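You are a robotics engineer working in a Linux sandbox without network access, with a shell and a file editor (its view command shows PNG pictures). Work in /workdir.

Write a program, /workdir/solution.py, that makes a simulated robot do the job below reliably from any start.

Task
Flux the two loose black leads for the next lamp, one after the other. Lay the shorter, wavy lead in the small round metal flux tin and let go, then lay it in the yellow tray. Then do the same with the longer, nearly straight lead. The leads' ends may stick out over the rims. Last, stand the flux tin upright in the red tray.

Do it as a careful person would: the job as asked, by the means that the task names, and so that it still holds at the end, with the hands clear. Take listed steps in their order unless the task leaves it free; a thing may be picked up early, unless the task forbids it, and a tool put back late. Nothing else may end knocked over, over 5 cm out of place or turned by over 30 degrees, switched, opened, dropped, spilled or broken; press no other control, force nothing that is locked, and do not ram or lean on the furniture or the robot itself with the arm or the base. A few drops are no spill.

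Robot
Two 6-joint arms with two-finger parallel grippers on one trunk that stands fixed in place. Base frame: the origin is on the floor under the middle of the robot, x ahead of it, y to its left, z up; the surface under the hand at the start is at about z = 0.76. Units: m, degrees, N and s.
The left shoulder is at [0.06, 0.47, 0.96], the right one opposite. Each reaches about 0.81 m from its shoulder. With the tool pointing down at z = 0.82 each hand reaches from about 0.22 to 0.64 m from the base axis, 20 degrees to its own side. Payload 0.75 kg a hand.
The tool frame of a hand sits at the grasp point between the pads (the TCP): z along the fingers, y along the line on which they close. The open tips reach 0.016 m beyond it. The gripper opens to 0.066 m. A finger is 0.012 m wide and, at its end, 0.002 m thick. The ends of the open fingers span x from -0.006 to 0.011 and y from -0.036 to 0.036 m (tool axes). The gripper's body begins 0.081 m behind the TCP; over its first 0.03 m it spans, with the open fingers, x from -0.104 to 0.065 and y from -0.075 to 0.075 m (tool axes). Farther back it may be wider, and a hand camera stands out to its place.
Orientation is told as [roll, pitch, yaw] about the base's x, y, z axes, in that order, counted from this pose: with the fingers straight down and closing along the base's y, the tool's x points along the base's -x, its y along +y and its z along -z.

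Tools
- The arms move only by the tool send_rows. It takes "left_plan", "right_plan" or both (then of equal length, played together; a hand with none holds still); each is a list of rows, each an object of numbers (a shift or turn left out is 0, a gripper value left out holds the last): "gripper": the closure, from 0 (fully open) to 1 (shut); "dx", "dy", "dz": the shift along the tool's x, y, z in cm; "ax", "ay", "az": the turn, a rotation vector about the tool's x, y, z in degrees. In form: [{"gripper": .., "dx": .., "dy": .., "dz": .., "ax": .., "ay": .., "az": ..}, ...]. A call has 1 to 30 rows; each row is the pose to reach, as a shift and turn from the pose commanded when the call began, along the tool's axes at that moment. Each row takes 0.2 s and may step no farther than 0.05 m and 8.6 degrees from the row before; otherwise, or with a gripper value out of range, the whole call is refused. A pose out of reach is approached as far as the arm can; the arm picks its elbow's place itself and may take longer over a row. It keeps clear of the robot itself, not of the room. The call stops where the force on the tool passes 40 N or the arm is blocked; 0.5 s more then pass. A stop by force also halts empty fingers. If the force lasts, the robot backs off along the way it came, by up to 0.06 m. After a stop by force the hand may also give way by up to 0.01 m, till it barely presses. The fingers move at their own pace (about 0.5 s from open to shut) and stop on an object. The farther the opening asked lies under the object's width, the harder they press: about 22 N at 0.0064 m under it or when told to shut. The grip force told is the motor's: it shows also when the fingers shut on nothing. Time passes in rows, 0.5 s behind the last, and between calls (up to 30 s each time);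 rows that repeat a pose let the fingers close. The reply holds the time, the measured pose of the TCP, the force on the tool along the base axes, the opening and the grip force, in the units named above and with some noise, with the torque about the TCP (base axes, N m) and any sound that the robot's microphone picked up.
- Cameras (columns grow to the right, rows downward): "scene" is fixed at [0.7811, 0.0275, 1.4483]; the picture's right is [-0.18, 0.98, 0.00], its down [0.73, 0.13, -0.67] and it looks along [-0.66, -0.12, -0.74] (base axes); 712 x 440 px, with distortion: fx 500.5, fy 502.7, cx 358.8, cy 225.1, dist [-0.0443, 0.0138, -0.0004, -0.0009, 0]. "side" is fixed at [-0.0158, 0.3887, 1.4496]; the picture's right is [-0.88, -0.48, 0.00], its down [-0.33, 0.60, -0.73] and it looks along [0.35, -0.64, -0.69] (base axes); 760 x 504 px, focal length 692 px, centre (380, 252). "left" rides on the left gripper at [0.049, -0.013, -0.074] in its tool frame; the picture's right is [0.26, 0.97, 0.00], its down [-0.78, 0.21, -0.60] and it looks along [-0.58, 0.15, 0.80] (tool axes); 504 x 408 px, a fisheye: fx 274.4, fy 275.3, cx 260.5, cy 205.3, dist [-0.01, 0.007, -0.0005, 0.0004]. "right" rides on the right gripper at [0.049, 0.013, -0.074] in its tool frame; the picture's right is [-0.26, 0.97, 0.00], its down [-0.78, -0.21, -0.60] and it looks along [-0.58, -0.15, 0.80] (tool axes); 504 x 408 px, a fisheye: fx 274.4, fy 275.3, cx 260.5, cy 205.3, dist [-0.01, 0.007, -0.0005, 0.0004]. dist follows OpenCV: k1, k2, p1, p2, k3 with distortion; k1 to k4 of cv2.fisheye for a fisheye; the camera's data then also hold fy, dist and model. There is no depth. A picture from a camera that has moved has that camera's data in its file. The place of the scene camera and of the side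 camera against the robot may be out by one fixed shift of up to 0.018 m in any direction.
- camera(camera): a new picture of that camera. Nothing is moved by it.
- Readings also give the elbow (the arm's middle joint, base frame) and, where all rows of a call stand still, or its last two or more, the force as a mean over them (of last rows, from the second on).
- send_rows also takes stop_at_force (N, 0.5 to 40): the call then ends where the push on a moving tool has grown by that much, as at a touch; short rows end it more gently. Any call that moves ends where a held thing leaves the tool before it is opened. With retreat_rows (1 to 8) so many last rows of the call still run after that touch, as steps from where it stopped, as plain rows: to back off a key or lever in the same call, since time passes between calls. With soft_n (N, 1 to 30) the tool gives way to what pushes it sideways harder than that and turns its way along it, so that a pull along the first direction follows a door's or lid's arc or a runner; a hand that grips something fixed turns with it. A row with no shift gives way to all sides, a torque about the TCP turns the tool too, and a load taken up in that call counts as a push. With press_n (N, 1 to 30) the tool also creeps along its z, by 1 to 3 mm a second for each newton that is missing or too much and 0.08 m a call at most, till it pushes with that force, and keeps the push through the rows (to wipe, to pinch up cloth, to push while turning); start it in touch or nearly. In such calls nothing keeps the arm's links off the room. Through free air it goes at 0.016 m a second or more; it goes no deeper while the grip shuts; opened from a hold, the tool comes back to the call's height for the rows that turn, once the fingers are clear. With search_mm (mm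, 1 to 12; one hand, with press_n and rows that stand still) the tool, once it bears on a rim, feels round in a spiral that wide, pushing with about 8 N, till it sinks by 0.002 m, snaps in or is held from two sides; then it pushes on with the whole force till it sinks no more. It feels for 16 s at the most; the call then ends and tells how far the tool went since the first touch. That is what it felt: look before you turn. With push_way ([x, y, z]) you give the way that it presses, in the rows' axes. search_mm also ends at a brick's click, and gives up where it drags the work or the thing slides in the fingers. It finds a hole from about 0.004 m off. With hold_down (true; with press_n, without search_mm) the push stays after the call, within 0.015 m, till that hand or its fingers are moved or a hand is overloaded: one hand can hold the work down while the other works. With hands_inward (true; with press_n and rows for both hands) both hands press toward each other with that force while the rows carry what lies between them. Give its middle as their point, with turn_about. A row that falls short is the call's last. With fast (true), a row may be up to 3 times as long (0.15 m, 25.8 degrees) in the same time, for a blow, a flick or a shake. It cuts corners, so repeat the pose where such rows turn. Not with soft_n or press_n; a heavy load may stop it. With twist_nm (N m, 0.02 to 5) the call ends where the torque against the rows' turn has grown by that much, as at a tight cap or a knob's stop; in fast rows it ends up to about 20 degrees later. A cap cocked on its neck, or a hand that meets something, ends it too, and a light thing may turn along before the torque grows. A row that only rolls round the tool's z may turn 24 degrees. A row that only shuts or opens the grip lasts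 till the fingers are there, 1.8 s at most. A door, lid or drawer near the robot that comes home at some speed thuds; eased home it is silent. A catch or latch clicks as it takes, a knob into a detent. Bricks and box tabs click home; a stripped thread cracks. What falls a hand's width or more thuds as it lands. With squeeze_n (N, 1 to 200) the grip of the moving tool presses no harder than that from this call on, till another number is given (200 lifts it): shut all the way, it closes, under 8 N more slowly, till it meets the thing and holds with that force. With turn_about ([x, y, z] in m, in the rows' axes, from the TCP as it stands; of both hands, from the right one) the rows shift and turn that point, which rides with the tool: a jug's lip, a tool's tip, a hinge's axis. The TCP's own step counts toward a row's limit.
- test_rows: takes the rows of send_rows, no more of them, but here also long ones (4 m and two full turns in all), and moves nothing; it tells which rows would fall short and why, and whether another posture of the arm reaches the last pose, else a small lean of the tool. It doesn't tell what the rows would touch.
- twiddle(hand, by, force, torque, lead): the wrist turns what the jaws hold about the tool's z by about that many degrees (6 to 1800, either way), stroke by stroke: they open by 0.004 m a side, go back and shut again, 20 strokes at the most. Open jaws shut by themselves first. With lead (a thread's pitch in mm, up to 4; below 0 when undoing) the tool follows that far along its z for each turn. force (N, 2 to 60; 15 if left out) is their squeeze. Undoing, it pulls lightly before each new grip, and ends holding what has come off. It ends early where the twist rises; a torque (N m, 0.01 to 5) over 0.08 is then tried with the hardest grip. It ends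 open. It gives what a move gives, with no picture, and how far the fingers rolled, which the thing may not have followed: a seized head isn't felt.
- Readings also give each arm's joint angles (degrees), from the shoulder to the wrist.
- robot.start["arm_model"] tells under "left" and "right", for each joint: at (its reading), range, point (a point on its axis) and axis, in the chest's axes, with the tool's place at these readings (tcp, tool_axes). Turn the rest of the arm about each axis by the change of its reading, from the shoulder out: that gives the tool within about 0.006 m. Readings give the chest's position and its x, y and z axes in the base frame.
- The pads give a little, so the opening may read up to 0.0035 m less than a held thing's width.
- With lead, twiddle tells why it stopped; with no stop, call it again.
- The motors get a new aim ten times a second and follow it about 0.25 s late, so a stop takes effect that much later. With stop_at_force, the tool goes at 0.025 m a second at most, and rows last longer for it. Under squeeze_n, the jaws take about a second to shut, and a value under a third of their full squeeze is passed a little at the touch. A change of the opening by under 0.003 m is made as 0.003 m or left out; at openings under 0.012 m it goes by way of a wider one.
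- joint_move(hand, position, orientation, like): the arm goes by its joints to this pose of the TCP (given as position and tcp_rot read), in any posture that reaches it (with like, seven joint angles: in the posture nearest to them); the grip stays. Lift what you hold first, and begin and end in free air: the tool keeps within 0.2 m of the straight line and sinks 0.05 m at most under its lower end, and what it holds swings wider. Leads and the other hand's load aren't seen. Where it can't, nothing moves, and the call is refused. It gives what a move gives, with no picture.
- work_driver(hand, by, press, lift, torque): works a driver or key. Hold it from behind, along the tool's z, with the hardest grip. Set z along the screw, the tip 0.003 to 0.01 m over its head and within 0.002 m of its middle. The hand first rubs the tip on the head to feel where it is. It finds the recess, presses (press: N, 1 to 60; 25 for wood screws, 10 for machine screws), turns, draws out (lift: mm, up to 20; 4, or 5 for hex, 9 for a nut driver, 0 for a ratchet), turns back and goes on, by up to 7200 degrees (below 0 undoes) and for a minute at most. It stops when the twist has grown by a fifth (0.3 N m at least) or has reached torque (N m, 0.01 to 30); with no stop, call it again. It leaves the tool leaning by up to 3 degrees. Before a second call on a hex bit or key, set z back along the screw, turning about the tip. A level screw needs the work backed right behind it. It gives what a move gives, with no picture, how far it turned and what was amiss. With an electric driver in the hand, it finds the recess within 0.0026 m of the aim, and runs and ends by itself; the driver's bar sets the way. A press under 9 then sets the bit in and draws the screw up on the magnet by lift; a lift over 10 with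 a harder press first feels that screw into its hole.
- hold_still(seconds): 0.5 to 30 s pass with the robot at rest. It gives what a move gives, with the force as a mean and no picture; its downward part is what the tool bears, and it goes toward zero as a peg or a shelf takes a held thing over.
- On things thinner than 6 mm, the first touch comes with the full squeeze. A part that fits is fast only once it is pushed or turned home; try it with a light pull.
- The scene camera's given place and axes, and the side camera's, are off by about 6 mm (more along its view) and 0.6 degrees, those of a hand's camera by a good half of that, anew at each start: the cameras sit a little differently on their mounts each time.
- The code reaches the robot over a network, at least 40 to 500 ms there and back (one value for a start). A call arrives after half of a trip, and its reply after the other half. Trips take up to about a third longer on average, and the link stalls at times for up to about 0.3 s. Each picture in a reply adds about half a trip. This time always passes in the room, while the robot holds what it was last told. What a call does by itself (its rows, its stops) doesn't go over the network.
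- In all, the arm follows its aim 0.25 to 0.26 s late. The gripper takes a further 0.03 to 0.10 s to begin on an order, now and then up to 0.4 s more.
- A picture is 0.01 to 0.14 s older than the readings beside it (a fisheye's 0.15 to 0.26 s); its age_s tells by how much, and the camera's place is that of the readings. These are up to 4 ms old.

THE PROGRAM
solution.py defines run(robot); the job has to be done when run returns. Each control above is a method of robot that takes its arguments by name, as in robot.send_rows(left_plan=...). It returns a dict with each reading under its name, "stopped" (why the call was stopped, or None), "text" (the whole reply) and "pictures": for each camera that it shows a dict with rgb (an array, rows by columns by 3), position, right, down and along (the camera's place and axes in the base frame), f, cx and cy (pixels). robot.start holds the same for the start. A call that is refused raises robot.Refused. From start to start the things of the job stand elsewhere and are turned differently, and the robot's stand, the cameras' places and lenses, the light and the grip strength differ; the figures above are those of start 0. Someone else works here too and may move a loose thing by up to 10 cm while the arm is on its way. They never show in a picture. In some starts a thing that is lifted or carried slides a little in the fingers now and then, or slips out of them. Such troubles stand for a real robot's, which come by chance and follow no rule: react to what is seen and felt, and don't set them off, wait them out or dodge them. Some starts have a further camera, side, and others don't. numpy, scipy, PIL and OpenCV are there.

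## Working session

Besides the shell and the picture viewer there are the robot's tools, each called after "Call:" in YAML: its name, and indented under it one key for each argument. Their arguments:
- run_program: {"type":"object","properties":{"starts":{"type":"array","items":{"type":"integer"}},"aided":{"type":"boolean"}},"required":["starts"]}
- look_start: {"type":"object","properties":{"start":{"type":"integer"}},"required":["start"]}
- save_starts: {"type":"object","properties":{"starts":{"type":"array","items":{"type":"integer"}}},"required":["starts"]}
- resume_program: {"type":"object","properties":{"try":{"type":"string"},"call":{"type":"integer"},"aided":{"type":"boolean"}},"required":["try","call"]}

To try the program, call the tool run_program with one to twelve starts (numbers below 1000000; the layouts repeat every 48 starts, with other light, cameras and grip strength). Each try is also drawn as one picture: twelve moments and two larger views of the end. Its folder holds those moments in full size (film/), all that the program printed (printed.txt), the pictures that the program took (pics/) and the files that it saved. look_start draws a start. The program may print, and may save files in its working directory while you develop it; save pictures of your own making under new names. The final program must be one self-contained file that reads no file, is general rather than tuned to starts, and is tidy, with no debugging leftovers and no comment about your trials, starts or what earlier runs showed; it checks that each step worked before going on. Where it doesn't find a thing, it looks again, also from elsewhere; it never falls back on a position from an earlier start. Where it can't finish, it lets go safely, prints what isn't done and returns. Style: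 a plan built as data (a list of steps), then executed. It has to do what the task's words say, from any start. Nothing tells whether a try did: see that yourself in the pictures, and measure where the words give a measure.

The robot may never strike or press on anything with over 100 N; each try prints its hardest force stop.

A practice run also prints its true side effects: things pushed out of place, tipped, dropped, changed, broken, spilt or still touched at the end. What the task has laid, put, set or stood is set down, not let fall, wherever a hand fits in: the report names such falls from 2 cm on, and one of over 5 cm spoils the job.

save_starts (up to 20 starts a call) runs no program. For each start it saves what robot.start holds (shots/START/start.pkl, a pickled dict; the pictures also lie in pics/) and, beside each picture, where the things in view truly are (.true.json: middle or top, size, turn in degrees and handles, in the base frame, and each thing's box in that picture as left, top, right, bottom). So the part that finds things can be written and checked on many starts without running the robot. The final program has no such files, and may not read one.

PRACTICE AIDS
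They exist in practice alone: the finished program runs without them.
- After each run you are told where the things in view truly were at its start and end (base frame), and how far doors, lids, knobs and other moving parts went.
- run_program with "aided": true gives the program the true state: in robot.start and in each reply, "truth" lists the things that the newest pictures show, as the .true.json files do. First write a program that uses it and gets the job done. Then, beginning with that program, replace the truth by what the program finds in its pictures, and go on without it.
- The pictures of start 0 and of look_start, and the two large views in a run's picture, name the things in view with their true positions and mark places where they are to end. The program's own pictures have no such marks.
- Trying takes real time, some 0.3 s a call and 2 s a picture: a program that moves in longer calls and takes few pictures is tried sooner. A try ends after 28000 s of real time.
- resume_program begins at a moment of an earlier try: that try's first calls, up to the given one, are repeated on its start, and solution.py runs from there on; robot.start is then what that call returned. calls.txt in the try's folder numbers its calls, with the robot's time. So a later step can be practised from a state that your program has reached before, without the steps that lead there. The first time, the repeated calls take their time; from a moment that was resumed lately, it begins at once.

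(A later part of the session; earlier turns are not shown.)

Call:
run_program:
  starts: [4801,4804,4807,4810,4813,4816,4819,4822,4825,4828]
  aided: false

```text
start 4801: the program ran to its end; ended at 349 s after 209 calls; force stops 0; side effects: none; picture: runs/047_start4801/film.png
truly, at the start (base frame, m): threaded housing wire middle [0.233, 0.06, 0.765], turned -51.0 degrees; flux tin middle [0.258, -0.104, 0.771], turned -27.0 degrees; yellow parts tray middle [0.357, 0.026, 0.774], turned -91.0 degrees; connector lead middle [0.331, -0.343, 0.762], turned 94.0 degrees; red scrap tray middle [0.46, -0.13, 0.774], turned -90.0 degrees; board offcut middle [0.281, 0.163, 0.761], turned -124.0 degrees; long-nose pliers middle [0.474, 0.177, 0.766], turned -90.0 degrees; board offcut middle [0.272, 0.181, 0.761], turned -96.0 degrees; long-nose pliers handle middle [0.44, 0.185, 0.766], turned to 0.0 degrees (shut 14.0, open 0.0); board offcut middle [0.249, 0.199, 0.761], turned 173.0 degrees; bag of black screws middle [0.424, 0.235, 0.773]; wire stripper middle [0.362, 0.262, 0.764], turned -88.0 degrees; wire stripper handle middle [0.297, 0.261, 0.765], turned to -0.0 degrees (shut 38.0, open 0.0); board offcut middle [0.273, 0.277, 0.761], turned -176.0 degrees; bag of nylon washers middle [0.469, 0.276, 0.777]; tester switch middle [0.542, -0.31, 0.786], turned to -11.0 degrees (shut -11.0, open 11.0)
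truly, at the end (base frame, m): threaded housing wire middle [0.355, 0.029, 0.769], turned 55.0 degrees; flux tin middle [0.461, -0.124, 0.775], turned -120.0 degrees; yellow parts tray middle [0.356, 0.025, 0.774], turned -91.0 degrees; connector lead middle [0.346, 0.05, 0.786], turned 108.0 degrees; red scrap tray middle [0.461, -0.127, 0.774], turned -90.0 degrees; soldering iron middle [0.426, 0.5, 0.861], turned 52.0 degrees; led strip middle [0.278, 0.402, 0.766], turned -90.0 degrees; led strip middle [0.262, 0.389, 0.764], turned -88.0 degrees; led strip middle [0.252, 0.39, 0.763], turned 94.0 degrees; led strip middle [0.318, 0.419, 0.765], turned 106.0 degrees; led strip middle [0.287, 0.433, 0.766], turned -90.0 degrees; led strip middle [0.303, 0.428, 0.763], turned 89.0 degrees; led strip middle [0.278, 0.428, 0.762], turned -91.0 degrees; board offcut middle [0.273, 0.277, 0.761], turned -176.0 degrees; wire stripper handle middle [0.297, 0.261, 0.765], turned to -0.0 degrees (shut 38.0, open 0.0); led strip middle [0.316, 0.431, 0.761], turned -90.0 degrees
truly, parts that move: long-nose pliers handle turns from 14 (shut) to 0 (open) degrees: 0 at the start, 0 to 0 on the way, 0 at the end; wire stripper handle turns from 38 (shut) to 0 (open) degrees: -0 at the start, -0 to -0 on the way, -0 at the end; tester switch turns from -11 (shut) to 11 (open) degrees: -11 at the start, -11 to -11 on the way, -11 at the end; solder reel turns from 0 (shut) to 360 (open) degrees: -0 at the start, -0 to -0 on the way, -0 at the end; fan switch turns from -11 (shut) to 11 (open) degrees: -11 at the start, -11 to -11 on the way, -11 at the end; fan rotor turns from 0 (shut) to 360 (open) degrees: 0.1 at the start, 0.1 to 0.1 on the way, 0.1 at the end; tester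 clamp arm turns from 0 (shut) to 105 (open) degrees: 105 at the start, 105 to 105 on the way, 105 at the end
Taking the straight lead into the flux tin: the right arm was stopped: stopped in row 18 (right hand): the held thing left the tool; the commanded pose is now the measured one.
While letting go: the straight lead isn't in the fingers.
All done.

start 4804: the program ran to its end; ended at 343 s after 193 calls; force stops 0; side effects: none; picture: runs/047_start4804/film.png
truly, at the start (base frame, m): threaded housing wire middle [0.258, 0.001, 0.765], turned 129.0 degrees; flux tin middle [0.343, -0.047, 0.771], turned 165.0 degrees; yellow parts tray middle [0.43, 0.079, 0.774], turned 171.0 degrees; connector lead middle [0.265, -0.233, 0.762], turned 128.0 degrees; red scrap tray middle [0.46, -0.08, 0.774], turned -90.0 degrees; board offcut middle [0.281, 0.213, 0.761], turned -124.0 degrees; long-nose pliers middle [0.474, 0.227, 0.766], turned -90.0 degrees; board offcut middle [0.272, 0.231, 0.761], turned -96.0 degrees; long-nose pliers handle middle [0.44, 0.235, 0.766], turned to 0.0 degrees (shut 14.0, open 0.0); insulation scrap middle [0.292, 0.262, 0.761], turned -122.0 degrees; board offcut middle [0.249, 0.249, 0.761], turned 173.0 degrees; bag of black screws middle [0.424, 0.285, 0.773]; wire stripper middle [0.362, 0.312, 0.764], turned -88.0 degrees; insulation scrap middle [0.252, 0.277, 0.761], turned -144.0 degrees; wire stripper handle middle [0.297, 0.311, 0.765], turned to -0.0 degrees (shut 38.0, open 0.0); board offcut middle [0.273, 0.327, 0.761], turned -176.0 degrees
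truly, at the end (base frame, m): threaded housing wire middle [0.43, 0.07, 0.769], turned 145.0 degrees; flux tin middle [0.46, -0.077, 0.775], turned 147.0 degrees; yellow parts tray middle [0.431, 0.078, 0.774], turned 171.0 degrees; connector lead middle [0.411, 0.084, 0.78], turned 165.0 degrees; red scrap tray middle [0.46, -0.079, 0.774], turned -90.0 degrees; wire stripper handle middle [0.297, 0.311, 0.765], turned to -0.0 degrees (shut 38.0, open 0.0); board offcut middle [0.273, 0.327, 0.761], turned -176.0 degrees; wire stripper middle [0.362, 0.312, 0.764], turned -88.0 degrees; led strip middle [0.262, 0.439, 0.764], turned -88.0 degrees; led strip middle [0.278, 0.452, 0.766], turned -90.0 degrees; led strip middle [0.252, 0.44, 0.763], turned 94.0 degrees; led strip middle [0.319, 0.469, 0.765], turned 106.0 degrees; board offcut middle [0.249, 0.249, 0.761], turned 173.0 degrees; led strip middle [0.303, 0.478, 0.763], turned 89.0 degrees; led strip middle [0.287, 0.483, 0.766], turned -90.0 degrees; led strip middle [0.278, 0.478, 0.762], turned -91.0 degrees
truly, parts that move: long-nose pliers handle turns from 14 (shut) to 0 (open) degrees: 0 at the start, 0 to 0 on the way, 0 at the end; wire stripper handle turns from 38 (shut) to 0 (open) degrees: -0 at the start, -0 to -0 on the way, -0 at the end; solder reel turns from 0 (shut) to 360 (open) degrees: -0 at the start, -0 to -0 on the way, -0 at the end; tester switch turns from -11 (shut) to 11 (open) degrees: -11 at the start, -11 to -11 on the way, -11 at the end; tester clamp arm turns from 0 (shut) to 105 (open) degrees: 105 at the start, 105 to 105 on the way, 105 at the end; fan rotor turns from 0 (shut) to 360 (open) degrees: 0.1 at the start, 0.1 to 0.1 on the way, 0.1 at the end; fan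 switch turns from -11 (shut) to 11 (open) degrees: -11 at the start, -11 to -11 on the way, -11 at the end
All done.

start 4807: the program ran to its end; ended at 375 s after 202 calls; force stops 0; side effects: none; picture: runs/047_start4807/film.png
truly, at the start (base frame, m): threaded housing wire middle [0.292, 0.115, 0.765], turned -123.0 degrees; flux tin middle [0.244, -0.036, 0.771], turned -63.0 degrees; yellow parts tray middle [0.436, 0.089, 0.774], turned 107.0 degrees; connector lead middle [0.302, -0.197, 0.762], turned -156.0 degrees; red scrap tray middle [0.46, -0.08, 0.774], turned -90.0 degrees; long-nose pliers middle [0.474, 0.227, 0.766], turned -90.0 degrees; long-nose pliers handle middle [0.44, 0.235, 0.766], turned to 0.0 degrees (shut 14.0, open 0.0); bag of black screws middle [0.424, 0.285, 0.773]; board offcut middle [0.281, 0.213, 0.761], turned -124.0 degrees; board offcut middle [0.272, 0.231, 0.761], turned -96.0 degrees; wire stripper middle [0.362, 0.312, 0.764], turned -88.0 degrees; insulation scrap middle [0.292, 0.262, 0.761], turned -122.0 degrees; board offcut middle [0.249, 0.249, 0.761], turned 173.0 degrees; bag of nylon washers middle [0.469, 0.326, 0.777]; wire stripper handle middle [0.297, 0.311, 0.765], turned to -0.0 degrees (shut 38.0, open 0.0); insulation scrap middle [0.252, 0.277, 0.761], turned -144.0 degrees
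truly, at the end (base frame, m): threaded housing wire middle [0.435, 0.088, 0.769], turned 81.0 degrees; flux tin middle [0.46, -0.08, 0.775], turned -102.0 degrees; yellow parts tray middle [0.436, 0.089, 0.774], turned 107.0 degrees; connector lead middle [0.467, 0.059, 0.778], turned -31.0 degrees; red scrap tray middle [0.462, -0.078, 0.774], turned -90.0 degrees; wire stripper handle middle [0.297, 0.311, 0.765], turned to -0.0 degrees (shut 38.0, open 0.0); board offcut middle [0.273, 0.327, 0.761], turned -176.0 degrees; wire stripper middle [0.362, 0.312, 0.764], turned -88.0 degrees; soldering iron middle [0.426, 0.55, 0.861], turned 52.0 degrees; led strip middle [0.262, 0.439, 0.764], turned -88.0 degrees; led strip middle [0.278, 0.452, 0.766], turned -90.0 degrees; led strip middle [0.252, 0.44, 0.763], turned 94.0 degrees; board offcut middle [0.249, 0.249, 0.761], turned 173.0 degrees; led strip middle [0.319, 0.469, 0.765], turned 106.0 degrees; board offcut middle [0.272, 0.231, 0.761], turned -96.0 degrees; bag of black screws middle [0.424, 0.285, 0.773]
truly, parts that move: long-nose pliers handle turns from 14 (shut) to 0 (open) degrees: 0 at the start, 0 to 0 on the way, 0 at the end; wire stripper handle turns from 38 (shut) to 0 (open) degrees: -0 at the start, -0 to -0 on the way, -0 at the end; fan rotor turns from 0 (shut) to 360 (open) degrees: 0.1 at the start, 0.1 to 0.1 on the way, 0.1 at the end; fan switch turns from -11 (shut) to 11 (open) degrees: -11 at the start, -11 to -11 on the way, -11 at the end; tester switch turns from -11 (shut) to 11 (open) degrees: -11 at the start, -11 to -11 on the way, -11 at the end; solder reel turns from 0 (shut) to 360 (open) degrees: -0 at the start, -0 to -0 on the way, -0 at the end; tester clamp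 arm turns from 0 (shut) to 105 (open) degrees: 105 at the start, 105 to 105 on the way, 105 at the end
All done.

start 4810: the program ran to its end; ended at 406 s after 207 calls; force stops 0; side effects: none; picture: runs/047_start4810/film.png
truly, at the start (base frame, m): threaded housing wire middle [0.245, 0.045, 0.764], turned -95.0 degrees; flux tin middle [0.385, -0.015, 0.771], turned -175.0 degrees; yellow parts tray middle [0.461, 0.091, 0.774], turned -6.0 degrees; connector lead middle [0.402, -0.155, 0.762], turned 127.0 degrees; red scrap tray middle [0.51, -0.08, 0.774], turned -90.0 degrees; board offcut middle [0.331, 0.213, 0.761], turned -124.0 degrees; board offcut middle [0.322, 0.231, 0.761], turned -96.0 degrees; insulation scrap middle [0.342, 0.262, 0.761], turned -122.0 degrees; board offcut middle [0.299, 0.249, 0.761], turned 173.0 degrees; wire stripper middle [0.412, 0.312, 0.764], turned -88.0 degrees; insulation scrap middle [0.302, 0.277, 0.761], turned -144.0 degrees; wire stripper handle middle [0.347, 0.311, 0.765], turned to -0.0 degrees (shut 38.0, open 0.0); bag of black screws middle [0.474, 0.285, 0.773]; long-nose pliers handle middle [0.49, 0.235, 0.766], turned to 0.0 degrees (shut 14.0, open 0.0); long-nose pliers middle [0.524, 0.227, 0.766], turned -90.0 degrees; board offcut middle [0.323, 0.327, 0.761], turned -176.0 degrees
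truly, at the end (base frame, m): threaded housing wire middle [0.469, 0.083, 0.769], turned -149.0 degrees; flux tin middle [0.51, -0.076, 0.775], turned 123.0 degrees; yellow parts tray middle [0.465, 0.087, 0.774], turned -6.0 degrees; connector lead middle [0.455, 0.096, 0.78], turned 155.0 degrees; red scrap tray middle [0.512, -0.078, 0.774], turned -90.0 degrees; board offcut middle [0.323, 0.327, 0.761], turned -176.0 degrees; wire stripper handle middle [0.347, 0.311, 0.765], turned to -0.0 degrees (shut 38.0, open 0.0); led strip middle [0.311, 0.439, 0.764], turned -88.0 degrees; led strip middle [0.302, 0.44, 0.763], turned 94.0 degrees; led strip middle [0.328, 0.452, 0.766], turned -90.0 degrees; led strip middle [0.293, 0.47, 0.761], turned -90.0 degrees; board offcut middle [0.322, 0.231, 0.761], turned -96.0 degrees; led strip middle [0.337, 0.483, 0.766], turned -90.0 degrees; led strip middle [0.368, 0.469, 0.765], turned 106.0 degrees; wire stripper middle [0.412, 0.312, 0.764], turned -88.0 degrees; led strip middle [0.353, 0.479, 0.763], turned 89.0 degrees
truly, parts that move: wire stripper handle turns from 38 (shut) to 0 (open) degrees: -0 at the start, -0 to -0 on the way, -0 at the end; long-nose pliers handle turns from 14 (shut) to 0 (open) degrees: 0 at the start, 0 to 0 on the way, 0 at the end; fan switch turns from -11 (shut) to 11 (open) degrees: -11 at the start, -11 to -11 on the way, -11 at the end; solder reel turns from 0 (shut) to 360 (open) degrees: -0 at the start, -0 to -0 on the way, -0 at the end; tester switch turns from -11 (shut) to 11 (open) degrees: -11 at the start, -11 to -11 on the way, -11 at the end; tester clamp arm turns from 0 (shut) to 105 (open) degrees: 105 at the start, 105 to 105 on the way, 105 at the end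; fan rotor turns from 0 (shut) to 360 (open) degrees: 0.1 at the start, 0.1 to 0.1 on the way, 0.1 at the end
All done.

start 4813: the program ran to its end; ended at 401 s after 199 calls; force stops 0; side effects: none; picture: runs/047_start4813/film.png
truly, at the start (base frame, m): threaded housing wire middle [0.279, 0.072, 0.765], turned -131.0 degrees; flux tin middle [0.333, -0.045, 0.771], turned 106.0 degrees; yellow parts tray middle [0.423, 0.078, 0.774], turned -18.0 degrees; connector lead middle [0.343, -0.233, 0.762], turned -78.0 degrees; red scrap tray middle [0.46, -0.08, 0.774], turned -90.0 degrees; board offcut middle [0.281, 0.213, 0.761], turned -124.0 degrees; board offcut middle [0.272, 0.231, 0.761], turned -96.0 degrees; board offcut middle [0.249, 0.249, 0.761], turned 173.0 degrees; insulation scrap middle [0.292, 0.262, 0.761], turned -122.0 degrees; tester switch middle [0.542, -0.26, 0.786], turned to -11.0 degrees (shut -11.0, open 11.0); long-nose pliers middle [0.474, 0.227, 0.766], turned -90.0 degrees; long-nose pliers handle middle [0.44, 0.235, 0.766], turned to 0.0 degrees (shut 14.0, open 0.0); wire stripper handle middle [0.297, 0.311, 0.765], turned to -0.0 degrees (shut 38.0, open 0.0); wire stripper middle [0.362, 0.312, 0.764], turned -88.0 degrees; bag of black screws middle [0.424, 0.285, 0.773]; insulation scrap middle [0.245, 0.32, 0.761], turned -178.0 degrees
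truly, at the end (base frame, m): threaded housing wire middle [0.427, 0.076, 0.769], turned -160.0 degrees; flux tin middle [0.46, -0.08, 0.775], turned 68.0 degrees; yellow parts tray middle [0.423, 0.078, 0.774], turned -18.0 degrees; connector lead middle [0.409, 0.088, 0.784], turned -36.0 degrees; red scrap tray middle [0.461, -0.079, 0.774], turned -90.0 degrees; wire stripper handle middle [0.297, 0.311, 0.765], turned to -0.0 degrees (shut 38.0, open 0.0); insulation scrap middle [0.278, 0.354, 0.761], turned -70.0 degrees; insulation scrap middle [0.274, 0.347, 0.761], turned -92.0 degrees; board offcut middle [0.273, 0.327, 0.761], turned -176.0 degrees; insulation scrap middle [0.259, 0.362, 0.761], turned -107.0 degrees; soldering iron middle [0.426, 0.55, 0.861], turned 52.0 degrees; wire stripper middle [0.362, 0.312, 0.764], turned -88.0 degrees; led strip middle [0.262, 0.439, 0.764], turned -88.0 degrees; led strip middle [0.278, 0.452, 0.766], turned -90.0 degrees; insulation scrap middle [0.292, 0.262, 0.761], turned -122.0 degrees; led strip middle [0.252, 0.44, 0.763], turned 94.0 degrees
truly, parts that move: tester switch turns from -11 (shut) to 11 (open) degrees: -11 at the start, -11 to -11 on the way, -11 at the end; long-nose pliers handle turns from 14 (shut) to 0 (open) degrees: 0 at the start, 0 to 0 on the way, 0 at the end; wire stripper handle turns from 38 (shut) to 0 (open) degrees: -0 at the start, -0 to -0 on the way, -0 at the end; solder reel turns from 0 (shut) to 360 (open) degrees: -0 at the start, -0 to -0 on the way, -0 at the end; fan rotor turns from 0 (shut) to 360 (open) degrees: 0.1 at the start, 0.1 to 0.1 on the way, 0.1 at the end; fan switch turns from -11 (shut) to 11 (open) degrees: -11 at the start, -11 to -11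 on the way, -11 at the end; tester clamp arm turns from 0 (shut) to 105 (open) degrees: 105 at the start, 105 to 105 on the way, 105 at the end
All done.

start 4816: the program ran to its end; ended at 381 s after 199 calls; force stops 0; side effects: none; picture: runs/047_start4816/film.png
truly, at the start (base frame, m): threaded housing wire middle [0.302, 0.11, 0.765], turned 109.0 degrees; flux tin middle [0.295, -0.035, 0.771], turned -130.0 degrees; yellow parts tray middle [0.43, 0.078, 0.774], turned -95.0 degrees; connector lead middle [0.381, -0.24, 0.762], turned 136.0 degrees; red scrap tray middle [0.51, -0.08, 0.774], turned -90.0 degrees; board offcut middle [0.331, 0.213, 0.761], turned -124.0 degrees; tester switch middle [0.592, -0.26, 0.786], turned to -11.0 degrees (shut -11.0, open 11.0); board offcut middle [0.322, 0.231, 0.761], turned -96.0 degrees; board offcut middle [0.299, 0.249, 0.761], turned 173.0 degrees; insulation scrap middle [0.342, 0.262, 0.761], turned -122.0 degrees; fan switch middle [0.504, -0.42, 0.776], turned to -11.0 degrees (shut -11.0, open 11.0); fan rotor middle [0.55, -0.46, 0.844], turned to 0.1 degrees (shut 0.0, open 360.0); fume extractor fan middle [0.55, -0.46, 0.837], turned -90.0 degrees; wire stripper handle middle [0.347, 0.311, 0.765], turned to -0.0 degrees (shut 38.0, open 0.0); board offcut middle [0.323, 0.327, 0.761], turned -176.0 degrees; long-nose pliers middle [0.524, 0.227, 0.766], turned -90.0 degrees
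truly, at the end (base frame, m): threaded housing wire middle [0.44, 0.073, 0.769], turned -125.0 degrees; flux tin middle [0.509, -0.077, 0.775], turned -175.0 degrees; yellow parts tray middle [0.438, 0.075, 0.774], turned -95.0 degrees; connector lead middle [0.422, 0.098, 0.779], turned 135.0 degrees; red scrap tray middle [0.511, -0.079, 0.774], turned -90.0 degrees; board offcut middle [0.323, 0.327, 0.761], turned -176.0 degrees; wire stripper handle middle [0.347, 0.311, 0.765], turned to -0.0 degrees (shut 38.0, open 0.0); led strip middle [0.312, 0.439, 0.764], turned -88.0 degrees; led strip middle [0.302, 0.44, 0.763], turned 94.0 degrees; led strip middle [0.328, 0.452, 0.766], turned -90.0 degrees; board offcut middle [0.299, 0.249, 0.761], turned 173.0 degrees; led strip middle [0.293, 0.47, 0.761], turned -90.0 degrees; led strip middle [0.328, 0.478, 0.762], turned -91.0 degrees; board offcut middle [0.322, 0.231, 0.761], turned -96.0 degrees; led strip middle [0.337, 0.483, 0.766], turned -90.0 degrees; led strip middle [0.369, 0.469, 0.765], turned 106.0 degrees
truly, parts that move: tester switch turns from -11 (shut) to 11 (open) degrees: -11 at the start, -11 to -11 on the way, -11 at the end; fan switch turns from -11 (shut) to 11 (open) degrees: -11 at the start, -11 to -11 on the way, -11 at the end; fan rotor turns from 0 (shut) to 360 (open) degrees: 0.1 at the start, 0.1 to 0.1 on the way, 0.1 at the end; wire stripper handle turns from 38 (shut) to 0 (open) degrees: -0 at the start, -0 to -0 on the way, -0 at the end; long-nose pliers handle turns from 14 (shut) to 0 (open) degrees: 0 at the start, 0 to 0 on the way, 0 at the end; solder reel turns from 0 (shut) to 360 (open) degrees: -0 at the start, -0 to -0 on the way, -0 at the end; tester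 clamp arm turns from 0 (shut) to 105 (open) degrees: 105 at the start, 105 to 105 on the way, 105 at the end
All done.

start 4819: the program ran to its end; ended at 445 s after 230 calls; force stops 0; side effects: none; picture: runs/047_start4819/film.png
truly, at the start (base frame, m): threaded housing wire middle [0.275, 0.056, 0.765], turned -116.0 degrees; flux tin middle [0.285, -0.084, 0.771], turned -39.0 degrees; yellow parts tray middle [0.515, 0.053, 0.774], turned 6.0 degrees; connector lead middle [0.321, -0.183, 0.762], turned 34.0 degrees; red scrap tray middle [0.51, -0.13, 0.774], turned -90.0 degrees; board offcut middle [0.331, 0.163, 0.761], turned -124.0 degrees; board offcut middle [0.322, 0.181, 0.761], turned -96.0 degrees; board offcut middle [0.299, 0.199, 0.761], turned 173.0 degrees; insulation scrap middle [0.342, 0.212, 0.761], turned -122.0 degrees; insulation scrap middle [0.302, 0.227, 0.761], turned -144.0 degrees; long-nose pliers middle [0.524, 0.177, 0.766], turned -90.0 degrees; long-nose pliers handle middle [0.49, 0.185, 0.766], turned to 0.0 degrees (shut 14.0, open 0.0); wire stripper handle middle [0.347, 0.261, 0.765], turned to -0.0 degrees (shut 38.0, open 0.0); wire stripper middle [0.412, 0.262, 0.764], turned -88.0 degrees; bag of black screws middle [0.474, 0.235, 0.773]; insulation scrap middle [0.295, 0.27, 0.761], turned -178.0 degrees
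truly, at the end (base frame, m): threaded housing wire middle [0.507, 0.051, 0.771], turned 43.0 degrees; flux tin middle [0.507, -0.134, 0.775], turned -93.0 degrees; yellow parts tray middle [0.512, 0.056, 0.774], turned 6.0 degrees; connector lead middle [0.499, 0.061, 0.782], turned 168.0 degrees; red scrap tray middle [0.511, -0.129, 0.774], turned -90.0 degrees; led strip middle [0.311, 0.389, 0.764], turned -88.0 degrees; led strip middle [0.302, 0.39, 0.763], turned 94.0 degrees; led strip middle [0.328, 0.402, 0.766], turned -90.0 degrees; soldering iron middle [0.476, 0.5, 0.861], turned 52.0 degrees; led strip middle [0.293, 0.42, 0.761], turned -90.0 degrees; led strip middle [0.337, 0.433, 0.766], turned -90.0 degrees; board offcut middle [0.323, 0.277, 0.761], turned -176.0 degrees; led strip middle [0.328, 0.428, 0.762], turned -91.0 degrees; led strip middle [0.368, 0.419, 0.765], turned 106.0 degrees; led strip middle [0.353, 0.429, 0.763], turned 89.0 degrees; wire stripper handle middle [0.347, 0.261, 0.765], turned to -0.0 degrees (shut 38.0, open 0.0)
truly, parts that move: long-nose pliers handle turns from 14 (shut) to 0 (open) degrees: 0 at the start, 0 to 0 on the way, 0 at the end; wire stripper handle turns from 38 (shut) to 0 (open) degrees: -0 at the start, -0 to -0 on the way, -0 at the end; solder reel turns from 0 (shut) to 360 (open) degrees: -0 at the start, -0 to -0 on the way, -0 at the end; tester switch turns from -11 (shut) to 11 (open) degrees: -11 at the start, -11 to -11 on the way, -11 at the end; fan switch turns from -11 (shut) to 11 (open) degrees: -11 at the start, -11 to -11 on the way, -11 at the end; fan rotor turns from 0 (shut) to 360 (open) degrees: 0.1 at the start, 0.1 to 0.1 on the way, 0.1 at the end; tester clamp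 arm turns from 0 (shut) to 105 (open) degrees: 105 at the start, 105 to 105 on the way, 105 at the end
Taking the wavy lead into the yellow tray: the wavy lead isn't where it was.
All done.

start 4822: the program ran to its end; ended at 422 s after 205 calls; force stops 0; side effects: none; picture: runs/047_start4822/film.png
truly, at the start (base frame, m): threaded housing wire middle [0.369, 0.071, 0.765], turned -54.0 degrees; flux tin middle [0.321, -0.061, 0.771], turned 12.0 degrees; yellow parts tray middle [0.494, 0.034, 0.774], turned 102.0 degrees; connector lead middle [0.31, -0.303, 0.762], turned 178.0 degrees; red scrap tray middle [0.51, -0.26, 0.774], turned 180.0 degrees; board offcut middle [0.331, 0.163, 0.761], turned -124.0 degrees; board offcut middle [0.322, 0.181, 0.761], turned -96.0 degrees; board offcut middle [0.299, 0.199, 0.761], turned 173.0 degrees; long-nose pliers middle [0.524, 0.177, 0.766], turned -90.0 degrees; long-nose pliers handle middle [0.49, 0.185, 0.766], turned to 0.0 degrees (shut 14.0, open 0.0); wire stripper handle middle [0.347, 0.261, 0.765], turned to -0.0 degrees (shut 38.0, open 0.0); wire stripper middle [0.412, 0.262, 0.764], turned -88.0 degrees; bag of black screws middle [0.474, 0.235, 0.773]; insulation scrap middle [0.295, 0.27, 0.761], turned -178.0 degrees; board offcut middle [0.323, 0.277, 0.761], turned -176.0 degrees; insulation scrap middle [0.316, 0.283, 0.761], turned -170.0 degrees
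truly, at the end (base frame, m): threaded housing wire middle [0.486, 0.039, 0.769], turned -106.0 degrees; flux tin middle [0.509, -0.256, 0.775], turned 32.0 degrees; yellow parts tray middle [0.484, 0.036, 0.774], turned 102.0 degrees; connector lead middle [0.475, 0.006, 0.779], turned -93.0 degrees; red scrap tray middle [0.511, -0.26, 0.774], turned 180.0 degrees; led strip middle [0.312, 0.389, 0.764], turned -88.0 degrees; led strip middle [0.302, 0.39, 0.763], turned 94.0 degrees; led strip middle [0.328, 0.402, 0.766], turned -90.0 degrees; soldering iron middle [0.476, 0.5, 0.861], turned 52.0 degrees; insulation scrap middle [0.328, 0.304, 0.761], turned -70.0 degrees; led strip middle [0.293, 0.42, 0.761], turned -90.0 degrees; led strip middle [0.337, 0.433, 0.766], turned -90.0 degrees; board offcut middle [0.323, 0.277, 0.761], turned -176.0 degrees; led strip middle [0.368, 0.419, 0.765], turned 106.0 degrees; led strip middle [0.353, 0.428, 0.763], turned 89.0 degrees; wire stripper handle middle [0.347, 0.261, 0.765], turned to -0.0 degrees (shut 38.0, open 0.0)
truly, parts that move: long-nose pliers handle turns from 14 (shut) to 0 (open) degrees: 0 at the start, 0 to 0 on the way, 0 at the end; wire stripper handle turns from 38 (shut) to 0 (open) degrees: -0 at the start, -0 to -0 on the way, -0 at the end; solder reel turns from 0 (shut) to 360 (open) degrees: -0 at the start, -0 to -0 on the way, -0 at the end; tester switch turns from -11 (shut) to 11 (open) degrees: -11 at the start, -11 to -11 on the way, -11 at the end; fan switch turns from -11 (shut) to 11 (open) degrees: -11 at the start, -11 to -11 on the way, -11 at the end; tester clamp arm turns from 0 (shut) to 105 (open) degrees: 105 at the start, 105 to 105 on the way, 105 at the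 end; fan rotor turns from 0 (shut) to 360 (open) degrees: 0.1 at the start, 0.1 to 0.1 on the way, 0.1 at the end
All done.

start 4825: the program ran to its end; ended at 354 s after 188 calls; force stops 0; side effects: none; picture: runs/047_start4825/film.png
truly, at the start (base frame, m): threaded housing wire middle [0.316, 0.087, 0.765], turned -31.0 degrees; flux tin middle [0.292, -0.178, 0.771], turned -92.0 degrees; yellow parts tray middle [0.496, 0.047, 0.774], turned 8.0 degrees; connector lead middle [0.379, -0.272, 0.762], turned 33.0 degrees; red scrap tray middle [0.444, -0.138, 0.774], turned 35.0 degrees; board offcut middle [0.331, 0.163, 0.761], turned -124.0 degrees; board offcut middle [0.322, 0.181, 0.761], turned -96.0 degrees; board offcut middle [0.299, 0.199, 0.761], turned 173.0 degrees; long-nose pliers middle [0.524, 0.177, 0.766], turned -90.0 degrees; tester switch middle [0.592, -0.31, 0.786], turned to -11.0 degrees (shut -11.0, open 11.0); long-nose pliers handle middle [0.49, 0.185, 0.766], turned to 0.0 degrees (shut 14.0, open 0.0); fan rotor middle [0.55, -0.51, 0.844], turned to 0.1 degrees (shut 0.0, open 360.0); fan switch middle [0.504, -0.47, 0.776], turned to -11.0 degrees (shut -11.0, open 11.0); bag of black screws middle [0.474, 0.235, 0.773]; wire stripper handle middle [0.347, 0.261, 0.765], turned to -0.0 degrees (shut 38.0, open 0.0); wire stripper middle [0.412, 0.262, 0.764], turned -88.0 degrees
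truly, at the end (base frame, m): threaded housing wire middle [0.487, 0.051, 0.77], turned -17.0 degrees; flux tin middle [0.446, -0.132, 0.775], turned -120.0 degrees; yellow parts tray middle [0.489, 0.04, 0.774], turned 7.0 degrees; connector lead middle [0.466, 0.048, 0.782], turned 166.0 degrees; red scrap tray middle [0.445, -0.136, 0.774], turned 35.0 degrees; led strip middle [0.311, 0.389, 0.764], turned -88.0 degrees; led strip middle [0.302, 0.39, 0.763], turned 94.0 degrees; led strip middle [0.328, 0.402, 0.766], turned -90.0 degrees; soldering iron middle [0.476, 0.5, 0.861], turned 52.0 degrees; led strip middle [0.293, 0.42, 0.761], turned -90.0 degrees; led strip middle [0.337, 0.433, 0.766], turned -90.0 degrees; led strip middle [0.328, 0.428, 0.762], turned -91.0 degrees; led strip middle [0.368, 0.419, 0.765], turned 106.0 degrees; led strip middle [0.353, 0.429, 0.763], turned 89.0 degrees; board offcut middle [0.323, 0.277, 0.761], turned -176.0 degrees; led strip middle [0.366, 0.431, 0.761], turned -90.0 degrees
truly, parts that move: tester switch turns from -11 (shut) to 11 (open) degrees: -11 at the start, -11 to -11 on the way, -11 at the end; long-nose pliers handle turns from 14 (shut) to 0 (open) degrees: 0 at the start, 0 to 0 on the way, 0 at the end; fan rotor turns from 0 (shut) to 360 (open) degrees: 0.1 at the start, 0.1 to 0.1 on the way, 0.1 at the end; fan switch turns from -11 (shut) to 11 (open) degrees: -11 at the start, -11 to -11 on the way, -11 at the end; wire stripper handle turns from 38 (shut) to 0 (open) degrees: -0 at the start, -0 to -0 on the way, -0 at the end; solder reel turns from 0 (shut) to 360 (open) degrees: -0 at the start, -0 to -0 on the way, -0 at the end
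All done.

start 4828: the program ran to its end; ended at 499 s after 252 calls; force stops 0; side effects: none; picture: runs/047_start4828/film.png
truly, at the start (base frame, m): threaded housing wire middle [0.247, 0.059, 0.765], turned 77.0 degrees; flux tin middle [0.335, -0.051, 0.771], turned -74.0 degrees; yellow parts tray middle [0.365, 0.09, 0.774], turned -72.0 degrees; connector lead middle [0.43, -0.202, 0.762], turned -160.0 degrees; red scrap tray middle [0.46, -0.08, 0.774], turned -90.0 degrees; board offcut middle [0.281, 0.213, 0.761], turned -124.0 degrees; long-nose pliers middle [0.474, 0.227, 0.766], turned -90.0 degrees; board offcut middle [0.272, 0.231, 0.761], turned -96.0 degrees; long-nose pliers handle middle [0.44, 0.235, 0.766], turned to 0.0 degrees (shut 14.0, open 0.0); insulation scrap middle [0.292, 0.262, 0.761], turned -122.0 degrees; board offcut middle [0.249, 0.249, 0.761], turned 173.0 degrees; bag of black screws middle [0.424, 0.285, 0.773]; insulation scrap middle [0.252, 0.277, 0.761], turned -144.0 degrees; wire stripper middle [0.362, 0.312, 0.764], turned -88.0 degrees; wire stripper handle middle [0.297, 0.311, 0.765], turned to -0.0 degrees (shut 38.0, open 0.0); board offcut middle [0.273, 0.327, 0.761], turned -176.0 degrees
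truly, at the end (base frame, m): threaded housing wire middle [0.363, 0.086, 0.77], turned 148.0 degrees; flux tin middle [0.46, -0.073, 0.775], turned -96.0 degrees; yellow parts tray middle [0.36, 0.092, 0.774], turned -72.0 degrees; connector lead middle [0.361, 0.107, 0.783], turned -90.0 degrees; red scrap tray middle [0.46, -0.078, 0.774], turned -90.0 degrees; wire stripper handle middle [0.297, 0.311, 0.765], turned to -0.0 degrees (shut 38.0, open 0.0); board offcut middle [0.273, 0.327, 0.761], turned -176.0 degrees; wire stripper middle [0.362, 0.312, 0.764], turned -88.0 degrees; soldering iron middle [0.426, 0.55, 0.861], turned 52.0 degrees; led strip middle [0.261, 0.439, 0.764], turned -88.0 degrees; led strip middle [0.278, 0.452, 0.766], turned -90.0 degrees; led strip middle [0.252, 0.44, 0.763], turned 94.0 degrees; led strip middle [0.318, 0.469, 0.765], turned 106.0 degrees; board offcut middle [0.249, 0.249, 0.761], turned 173.0 degrees; bag of black screws middle [0.424, 0.285, 0.773]; board offcut middle [0.272, 0.231, 0.761], turned -96.0 degrees
truly, parts that move: long-nose pliers handle turns from 14 (shut) to 0 (open) degrees: 0 at the start, 0 to 0 on the way, 0 at the end; wire stripper handle turns from 38 (shut) to 0 (open) degrees: -0 at the start, -0 to -0 on the way, -0 at the end; solder reel turns from 0 (shut) to 360 (open) degrees: -0 at the start, -0 to -0 on the way, -0 at the end; tester switch turns from -11 (shut) to 11 (open) degrees: -11 at the start, -11 to -11 on the way, -11 at the end; fan rotor turns from 0 (shut) to 360 (open) degrees: 0.1 at the start, 0.1 to 0.1 on the way, 0.1 at the end; fan switch turns from -11 (shut) to 11 (open) degrees: -11 at the start, -11 to -11 on the way, -11 at the end; tester clamp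 arm turns from 0 (shut) to 105 (open) degrees: 105 at the start, 105 to 105 on the way, 105 at the end
Taking the straight lead into the flux tin: the right arm was stopped: stopped in row 11 (right hand): the held thing left the tool; the commanded pose is now the measured one.
While letting go: the straight lead isn't in the fingers.
Taking the straight lead into the flux tin: the straight lead isn't in the fingers.
All done.
```

```bash
cd /workdir; python3 - <<'E'
import glob,cv2,numpy as np
starts=[4801,4804,4807,4810,4813,4816,4819,4822,4825,4828]
tiles=[]
for s in starts:
    d=f'runs/047_start{s}'
    im=cv2.imread(sorted(glob.glob(d+'/film/*.png'))[-1])
    hsv=cv2.cvtColor(im,cv2.COLOR_BGR2HSV)
    m=((hsv[...,0]>18)&(hsv[...,0]<32)&(hsv[...,1]>150)&(hsv[...,2]>120)).astype(np.uint8)
    n,l,st,c=cv2.connectedComponentsWithStats(m)
    k=1+st[1:,4].argmax(); cx,cy=c[k]
    x0=int(np.clip(cx-220,0,im.shape[1]-320)); y0=int(np.clip(cy-110,0,im.shape[0]-190))
    t=cv2.resize(im[y0:y0+190,x0:x0+320],None,fx=1.2,fy=1.2,interpolation=cv2.INTER_CUBIC)
    cv2.putText(t,str(s),(4,20),0,0.7,(255,255,255),2)
    tiles.append(t)
tiles+= [np.zeros_like(tiles[0])]*2
cv2.imwrite('/tmp/ends10.png',np.vstack([np.hstack(tiles[i:i+4]) for i in range(0,12,4)]))
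def crop(f,lab):
    c=cv2.resize(cv2.imread(f)[20:330,90:440],(195,172),interpolation=cv2.INTER_AREA)
    cv2.putText(c,lab,(3,14),0,0.5,(0,255,255),1); return c
def after(d):
    files=[f for f in sorted(glob.glob(d+'/pics/*.png')) if ('left' in f or 'right' in f) and '000_' not in f]
    nums=[int(f.split('/')[-1][:3]) for f in files]
    return [(files[i+1],nums[i+1]) for i in range(1,len(files)-1) if nums[i]-nums[i-1]>=8 and nums[i+1]-nums[i]<=4]
rows=[]
for s in starts:
    a=after(f'runs/047_start{s}'); print(s,[n for _,n in a])
    t=[crop(f,f'{s} #{n}') for f,n in a[:8]]
    t+=[np.zeros_like(t[0])]*(8-len(t)); rows.append(np.hstack(t))
cv2.imwrite('/tmp/steps_a.png',np.vstack(rows[:5])); cv2.imwrite('/tmp/steps_b.png',np.vstack(rows[5:]))
E
```

```text
4801 [53, 94, 128, 166, 197, 217, 233]
4804 [54, 97, 144, 182, 218]
4807 [61, 99, 134, 147, 189, 229]
4810 [65, 106, 156, 195, 235]
4813 [63, 98, 147, 187, 227]
4816 [65, 100, 147, 187, 226]
4819 [57, 130, 164, 178, 216, 254]
4822 [65, 107, 153, 194, 234]
4825 [54, 93, 135, 176, 213]
4828 [65, 101, 138, 169, 208, 247, 284]
```

View /tmp/ends10.png

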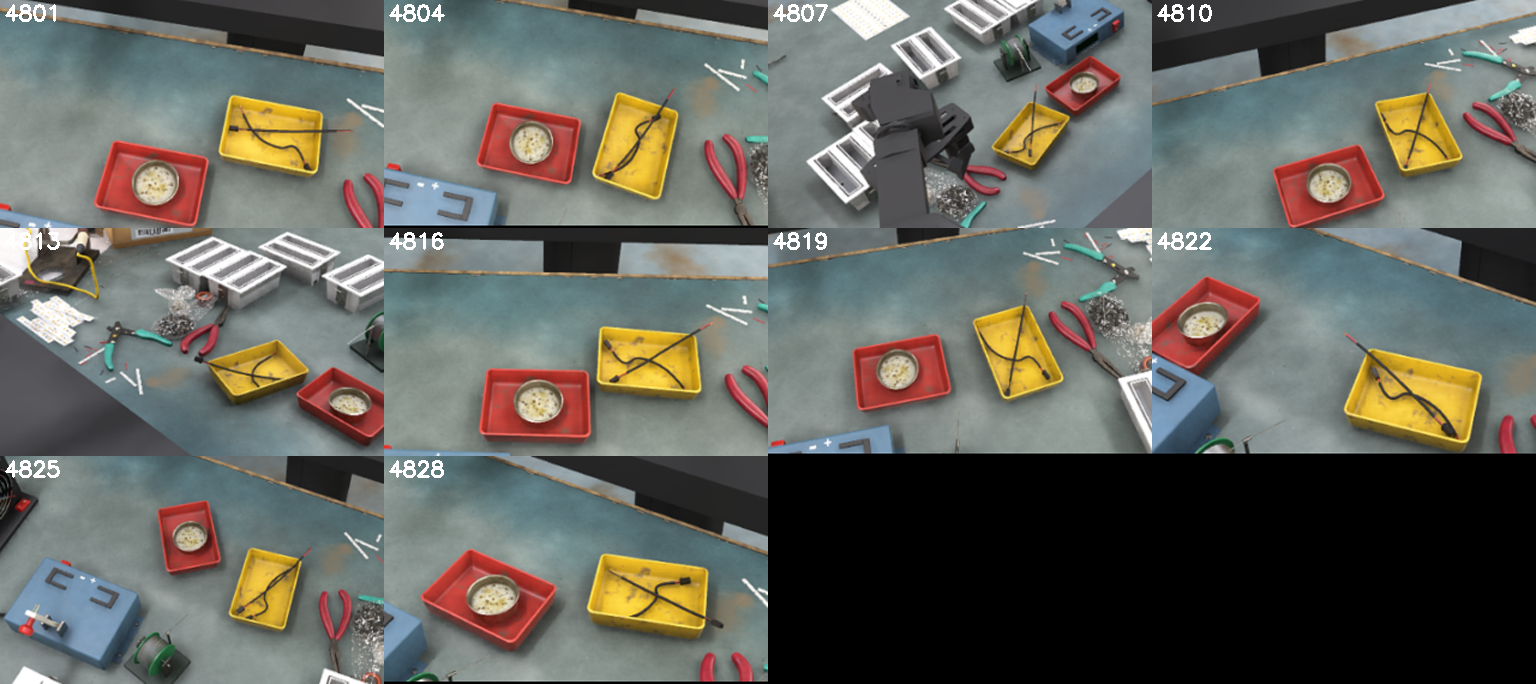

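View /tmp/steps_a.png

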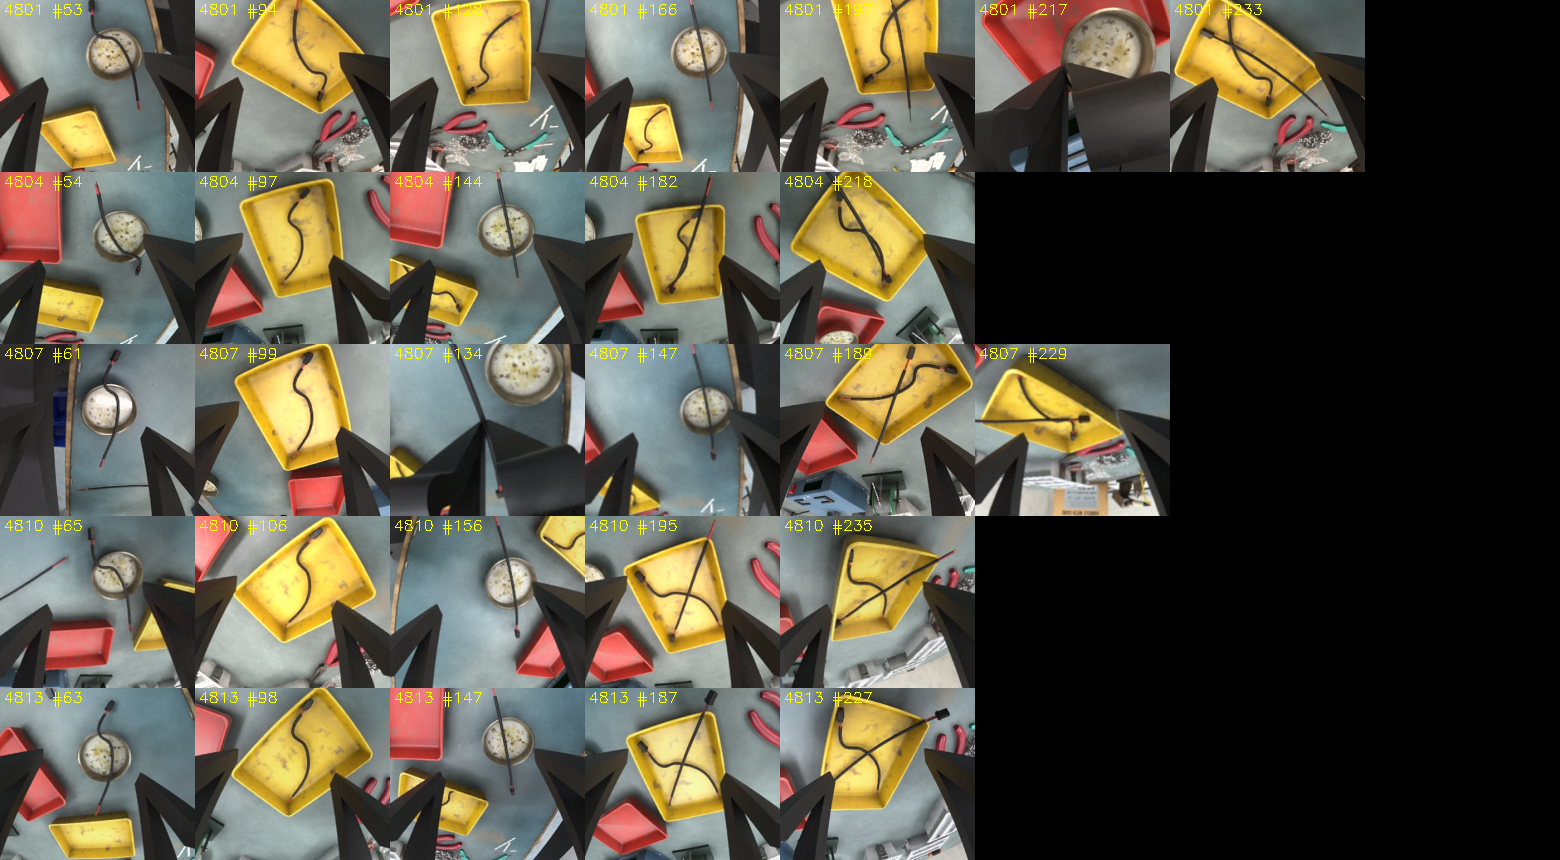

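View /tmp/steps_b.png

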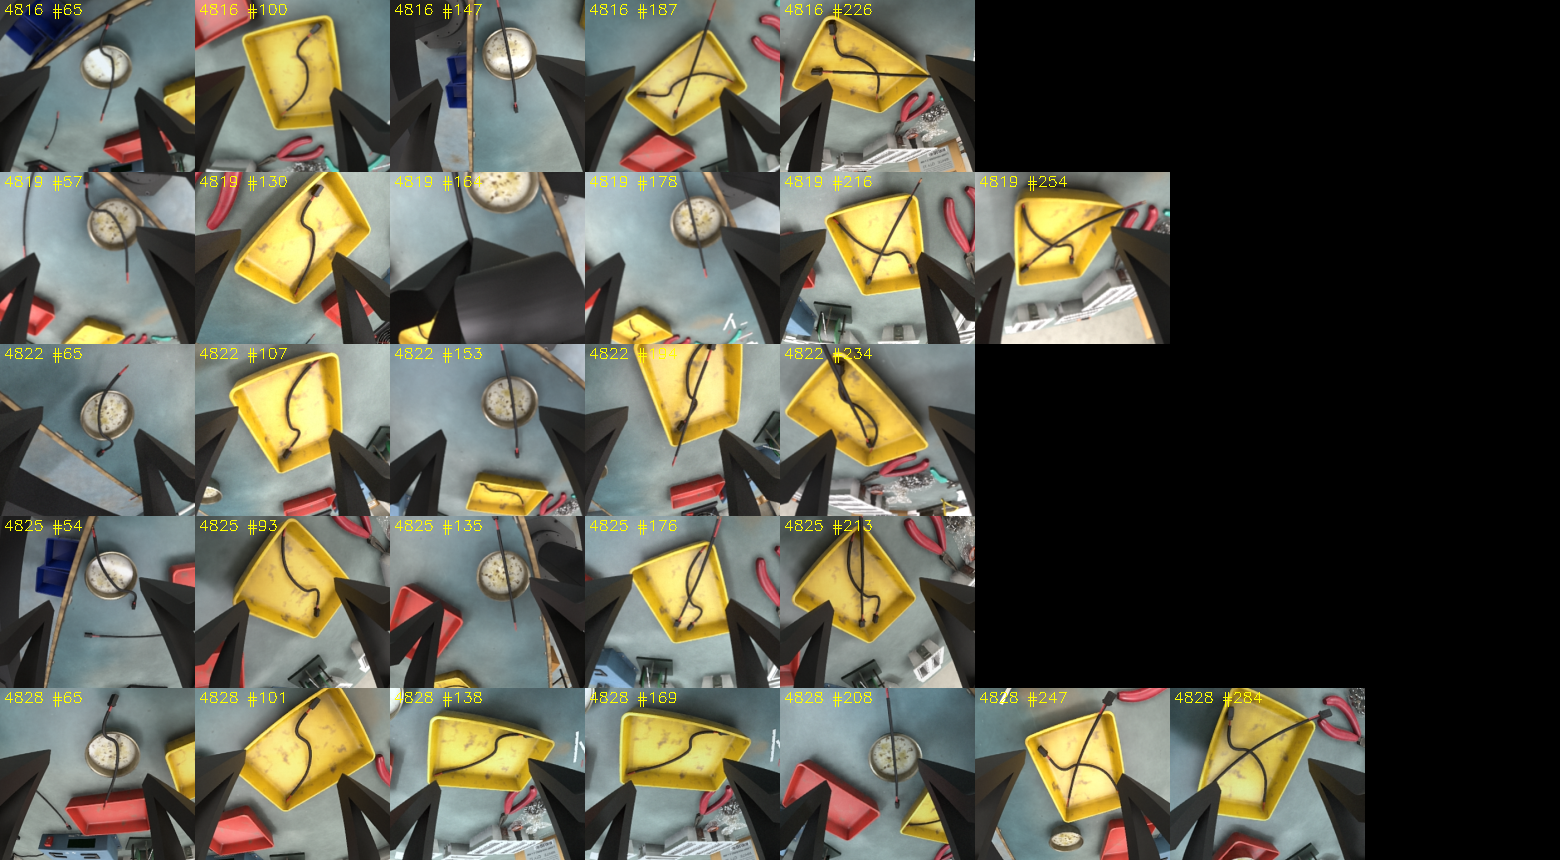

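```bash
cd /workdir; python3 - <<'E'
import glob,cv2,numpy as np
def tile(f):
    c=cv2.resize(cv2.imread(f),(252,204),interpolation=cv2.INTER_AREA)
    cv2.putText(c,f.split('start')[1][:4]+' '+f.split('/')[-1][:-4],(3,14),0,0.5,(0,255,255),1); return c
t=[]
for d,a,b in (('047_start4819',55,110),('047_start4828',110,195)):
    fs=[f for f in sorted(glob.glob(f'runs/{d}/pics/*.png')) if a<=int(f.split('/')[-1][:3])<=b]
    print(d,[f.split('/')[-1][:-4] for f in fs])
    t+=[tile(f) for f in fs]
    while len(t)%6: t.append(np.zeros_like(t[0]))
cv2.imwrite('/tmp/retry.png',np.vstack([np.hstack(t[i:i+6]) for i in range(0,len(t),6)]))
E
awk '$1>=95 && $1<=160' runs/047_start4828/calls.txt | tr '\n' ';' | sed 's/ s send_rows//g'; echo; cmp solution.py runs/047_start4828/solution.py && echo same
```

```text
047_start4819 ['055_right', '057_right', '060_right', '062_right', '067_left', '069_left', '072_left', '076_left', '079_left', '083_right', '085_right', '088_right', '092_left', '095_left', '099_left']
047_start4828 ['110_right', '136_right', '138_right', '140_right', '143_right', '145_right', '147_right', '149_right', '152_right', '167_right', '169_right', '172_right', '174_right', '176_right', '179_right', '191_right']
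95 198.8;96 200.0;97 201.3;98 202.6;99 204.4;100 205.7;101 206.9;102 208.1;103 209.4;104 211.2;105 213.3;106 216.9;107 218.7;108 220.5;109 222.3;110 222.7 s camera;111 226.3;112 226.7 s camera;113 231.1;114 231.4 s camera;115 235.1;116 235.4 s camera;117 237.5;118 237.8 s camera;119 242.0;120 242.3 s camera;121 244.3;122 244.8 s camera;123 254.4;124 254.7 s camera;125 256.9;126 258.3;127 259.7;128 260.9;129 262.2;130 263.4;131 264.8;132 266.0;133 267.2;134 269.1;135 271.0;136 273.2;137 275.3;138 275.6 s camera;139 279.1;140 279.4 s camera;141 283.8;142 284.2 s camera;143 287.4;144 287.8 s camera;145 289.9;146 290.2 s camera;147 299.8;148 300.1 s camera;149 302.2;150 303.7;151 305.1;152 306.3;153 307.6;154 308.8;155 310.0;156 311.9;157 313.9;158 316.4;159 316.6 s camera;160 319.6;
same
```

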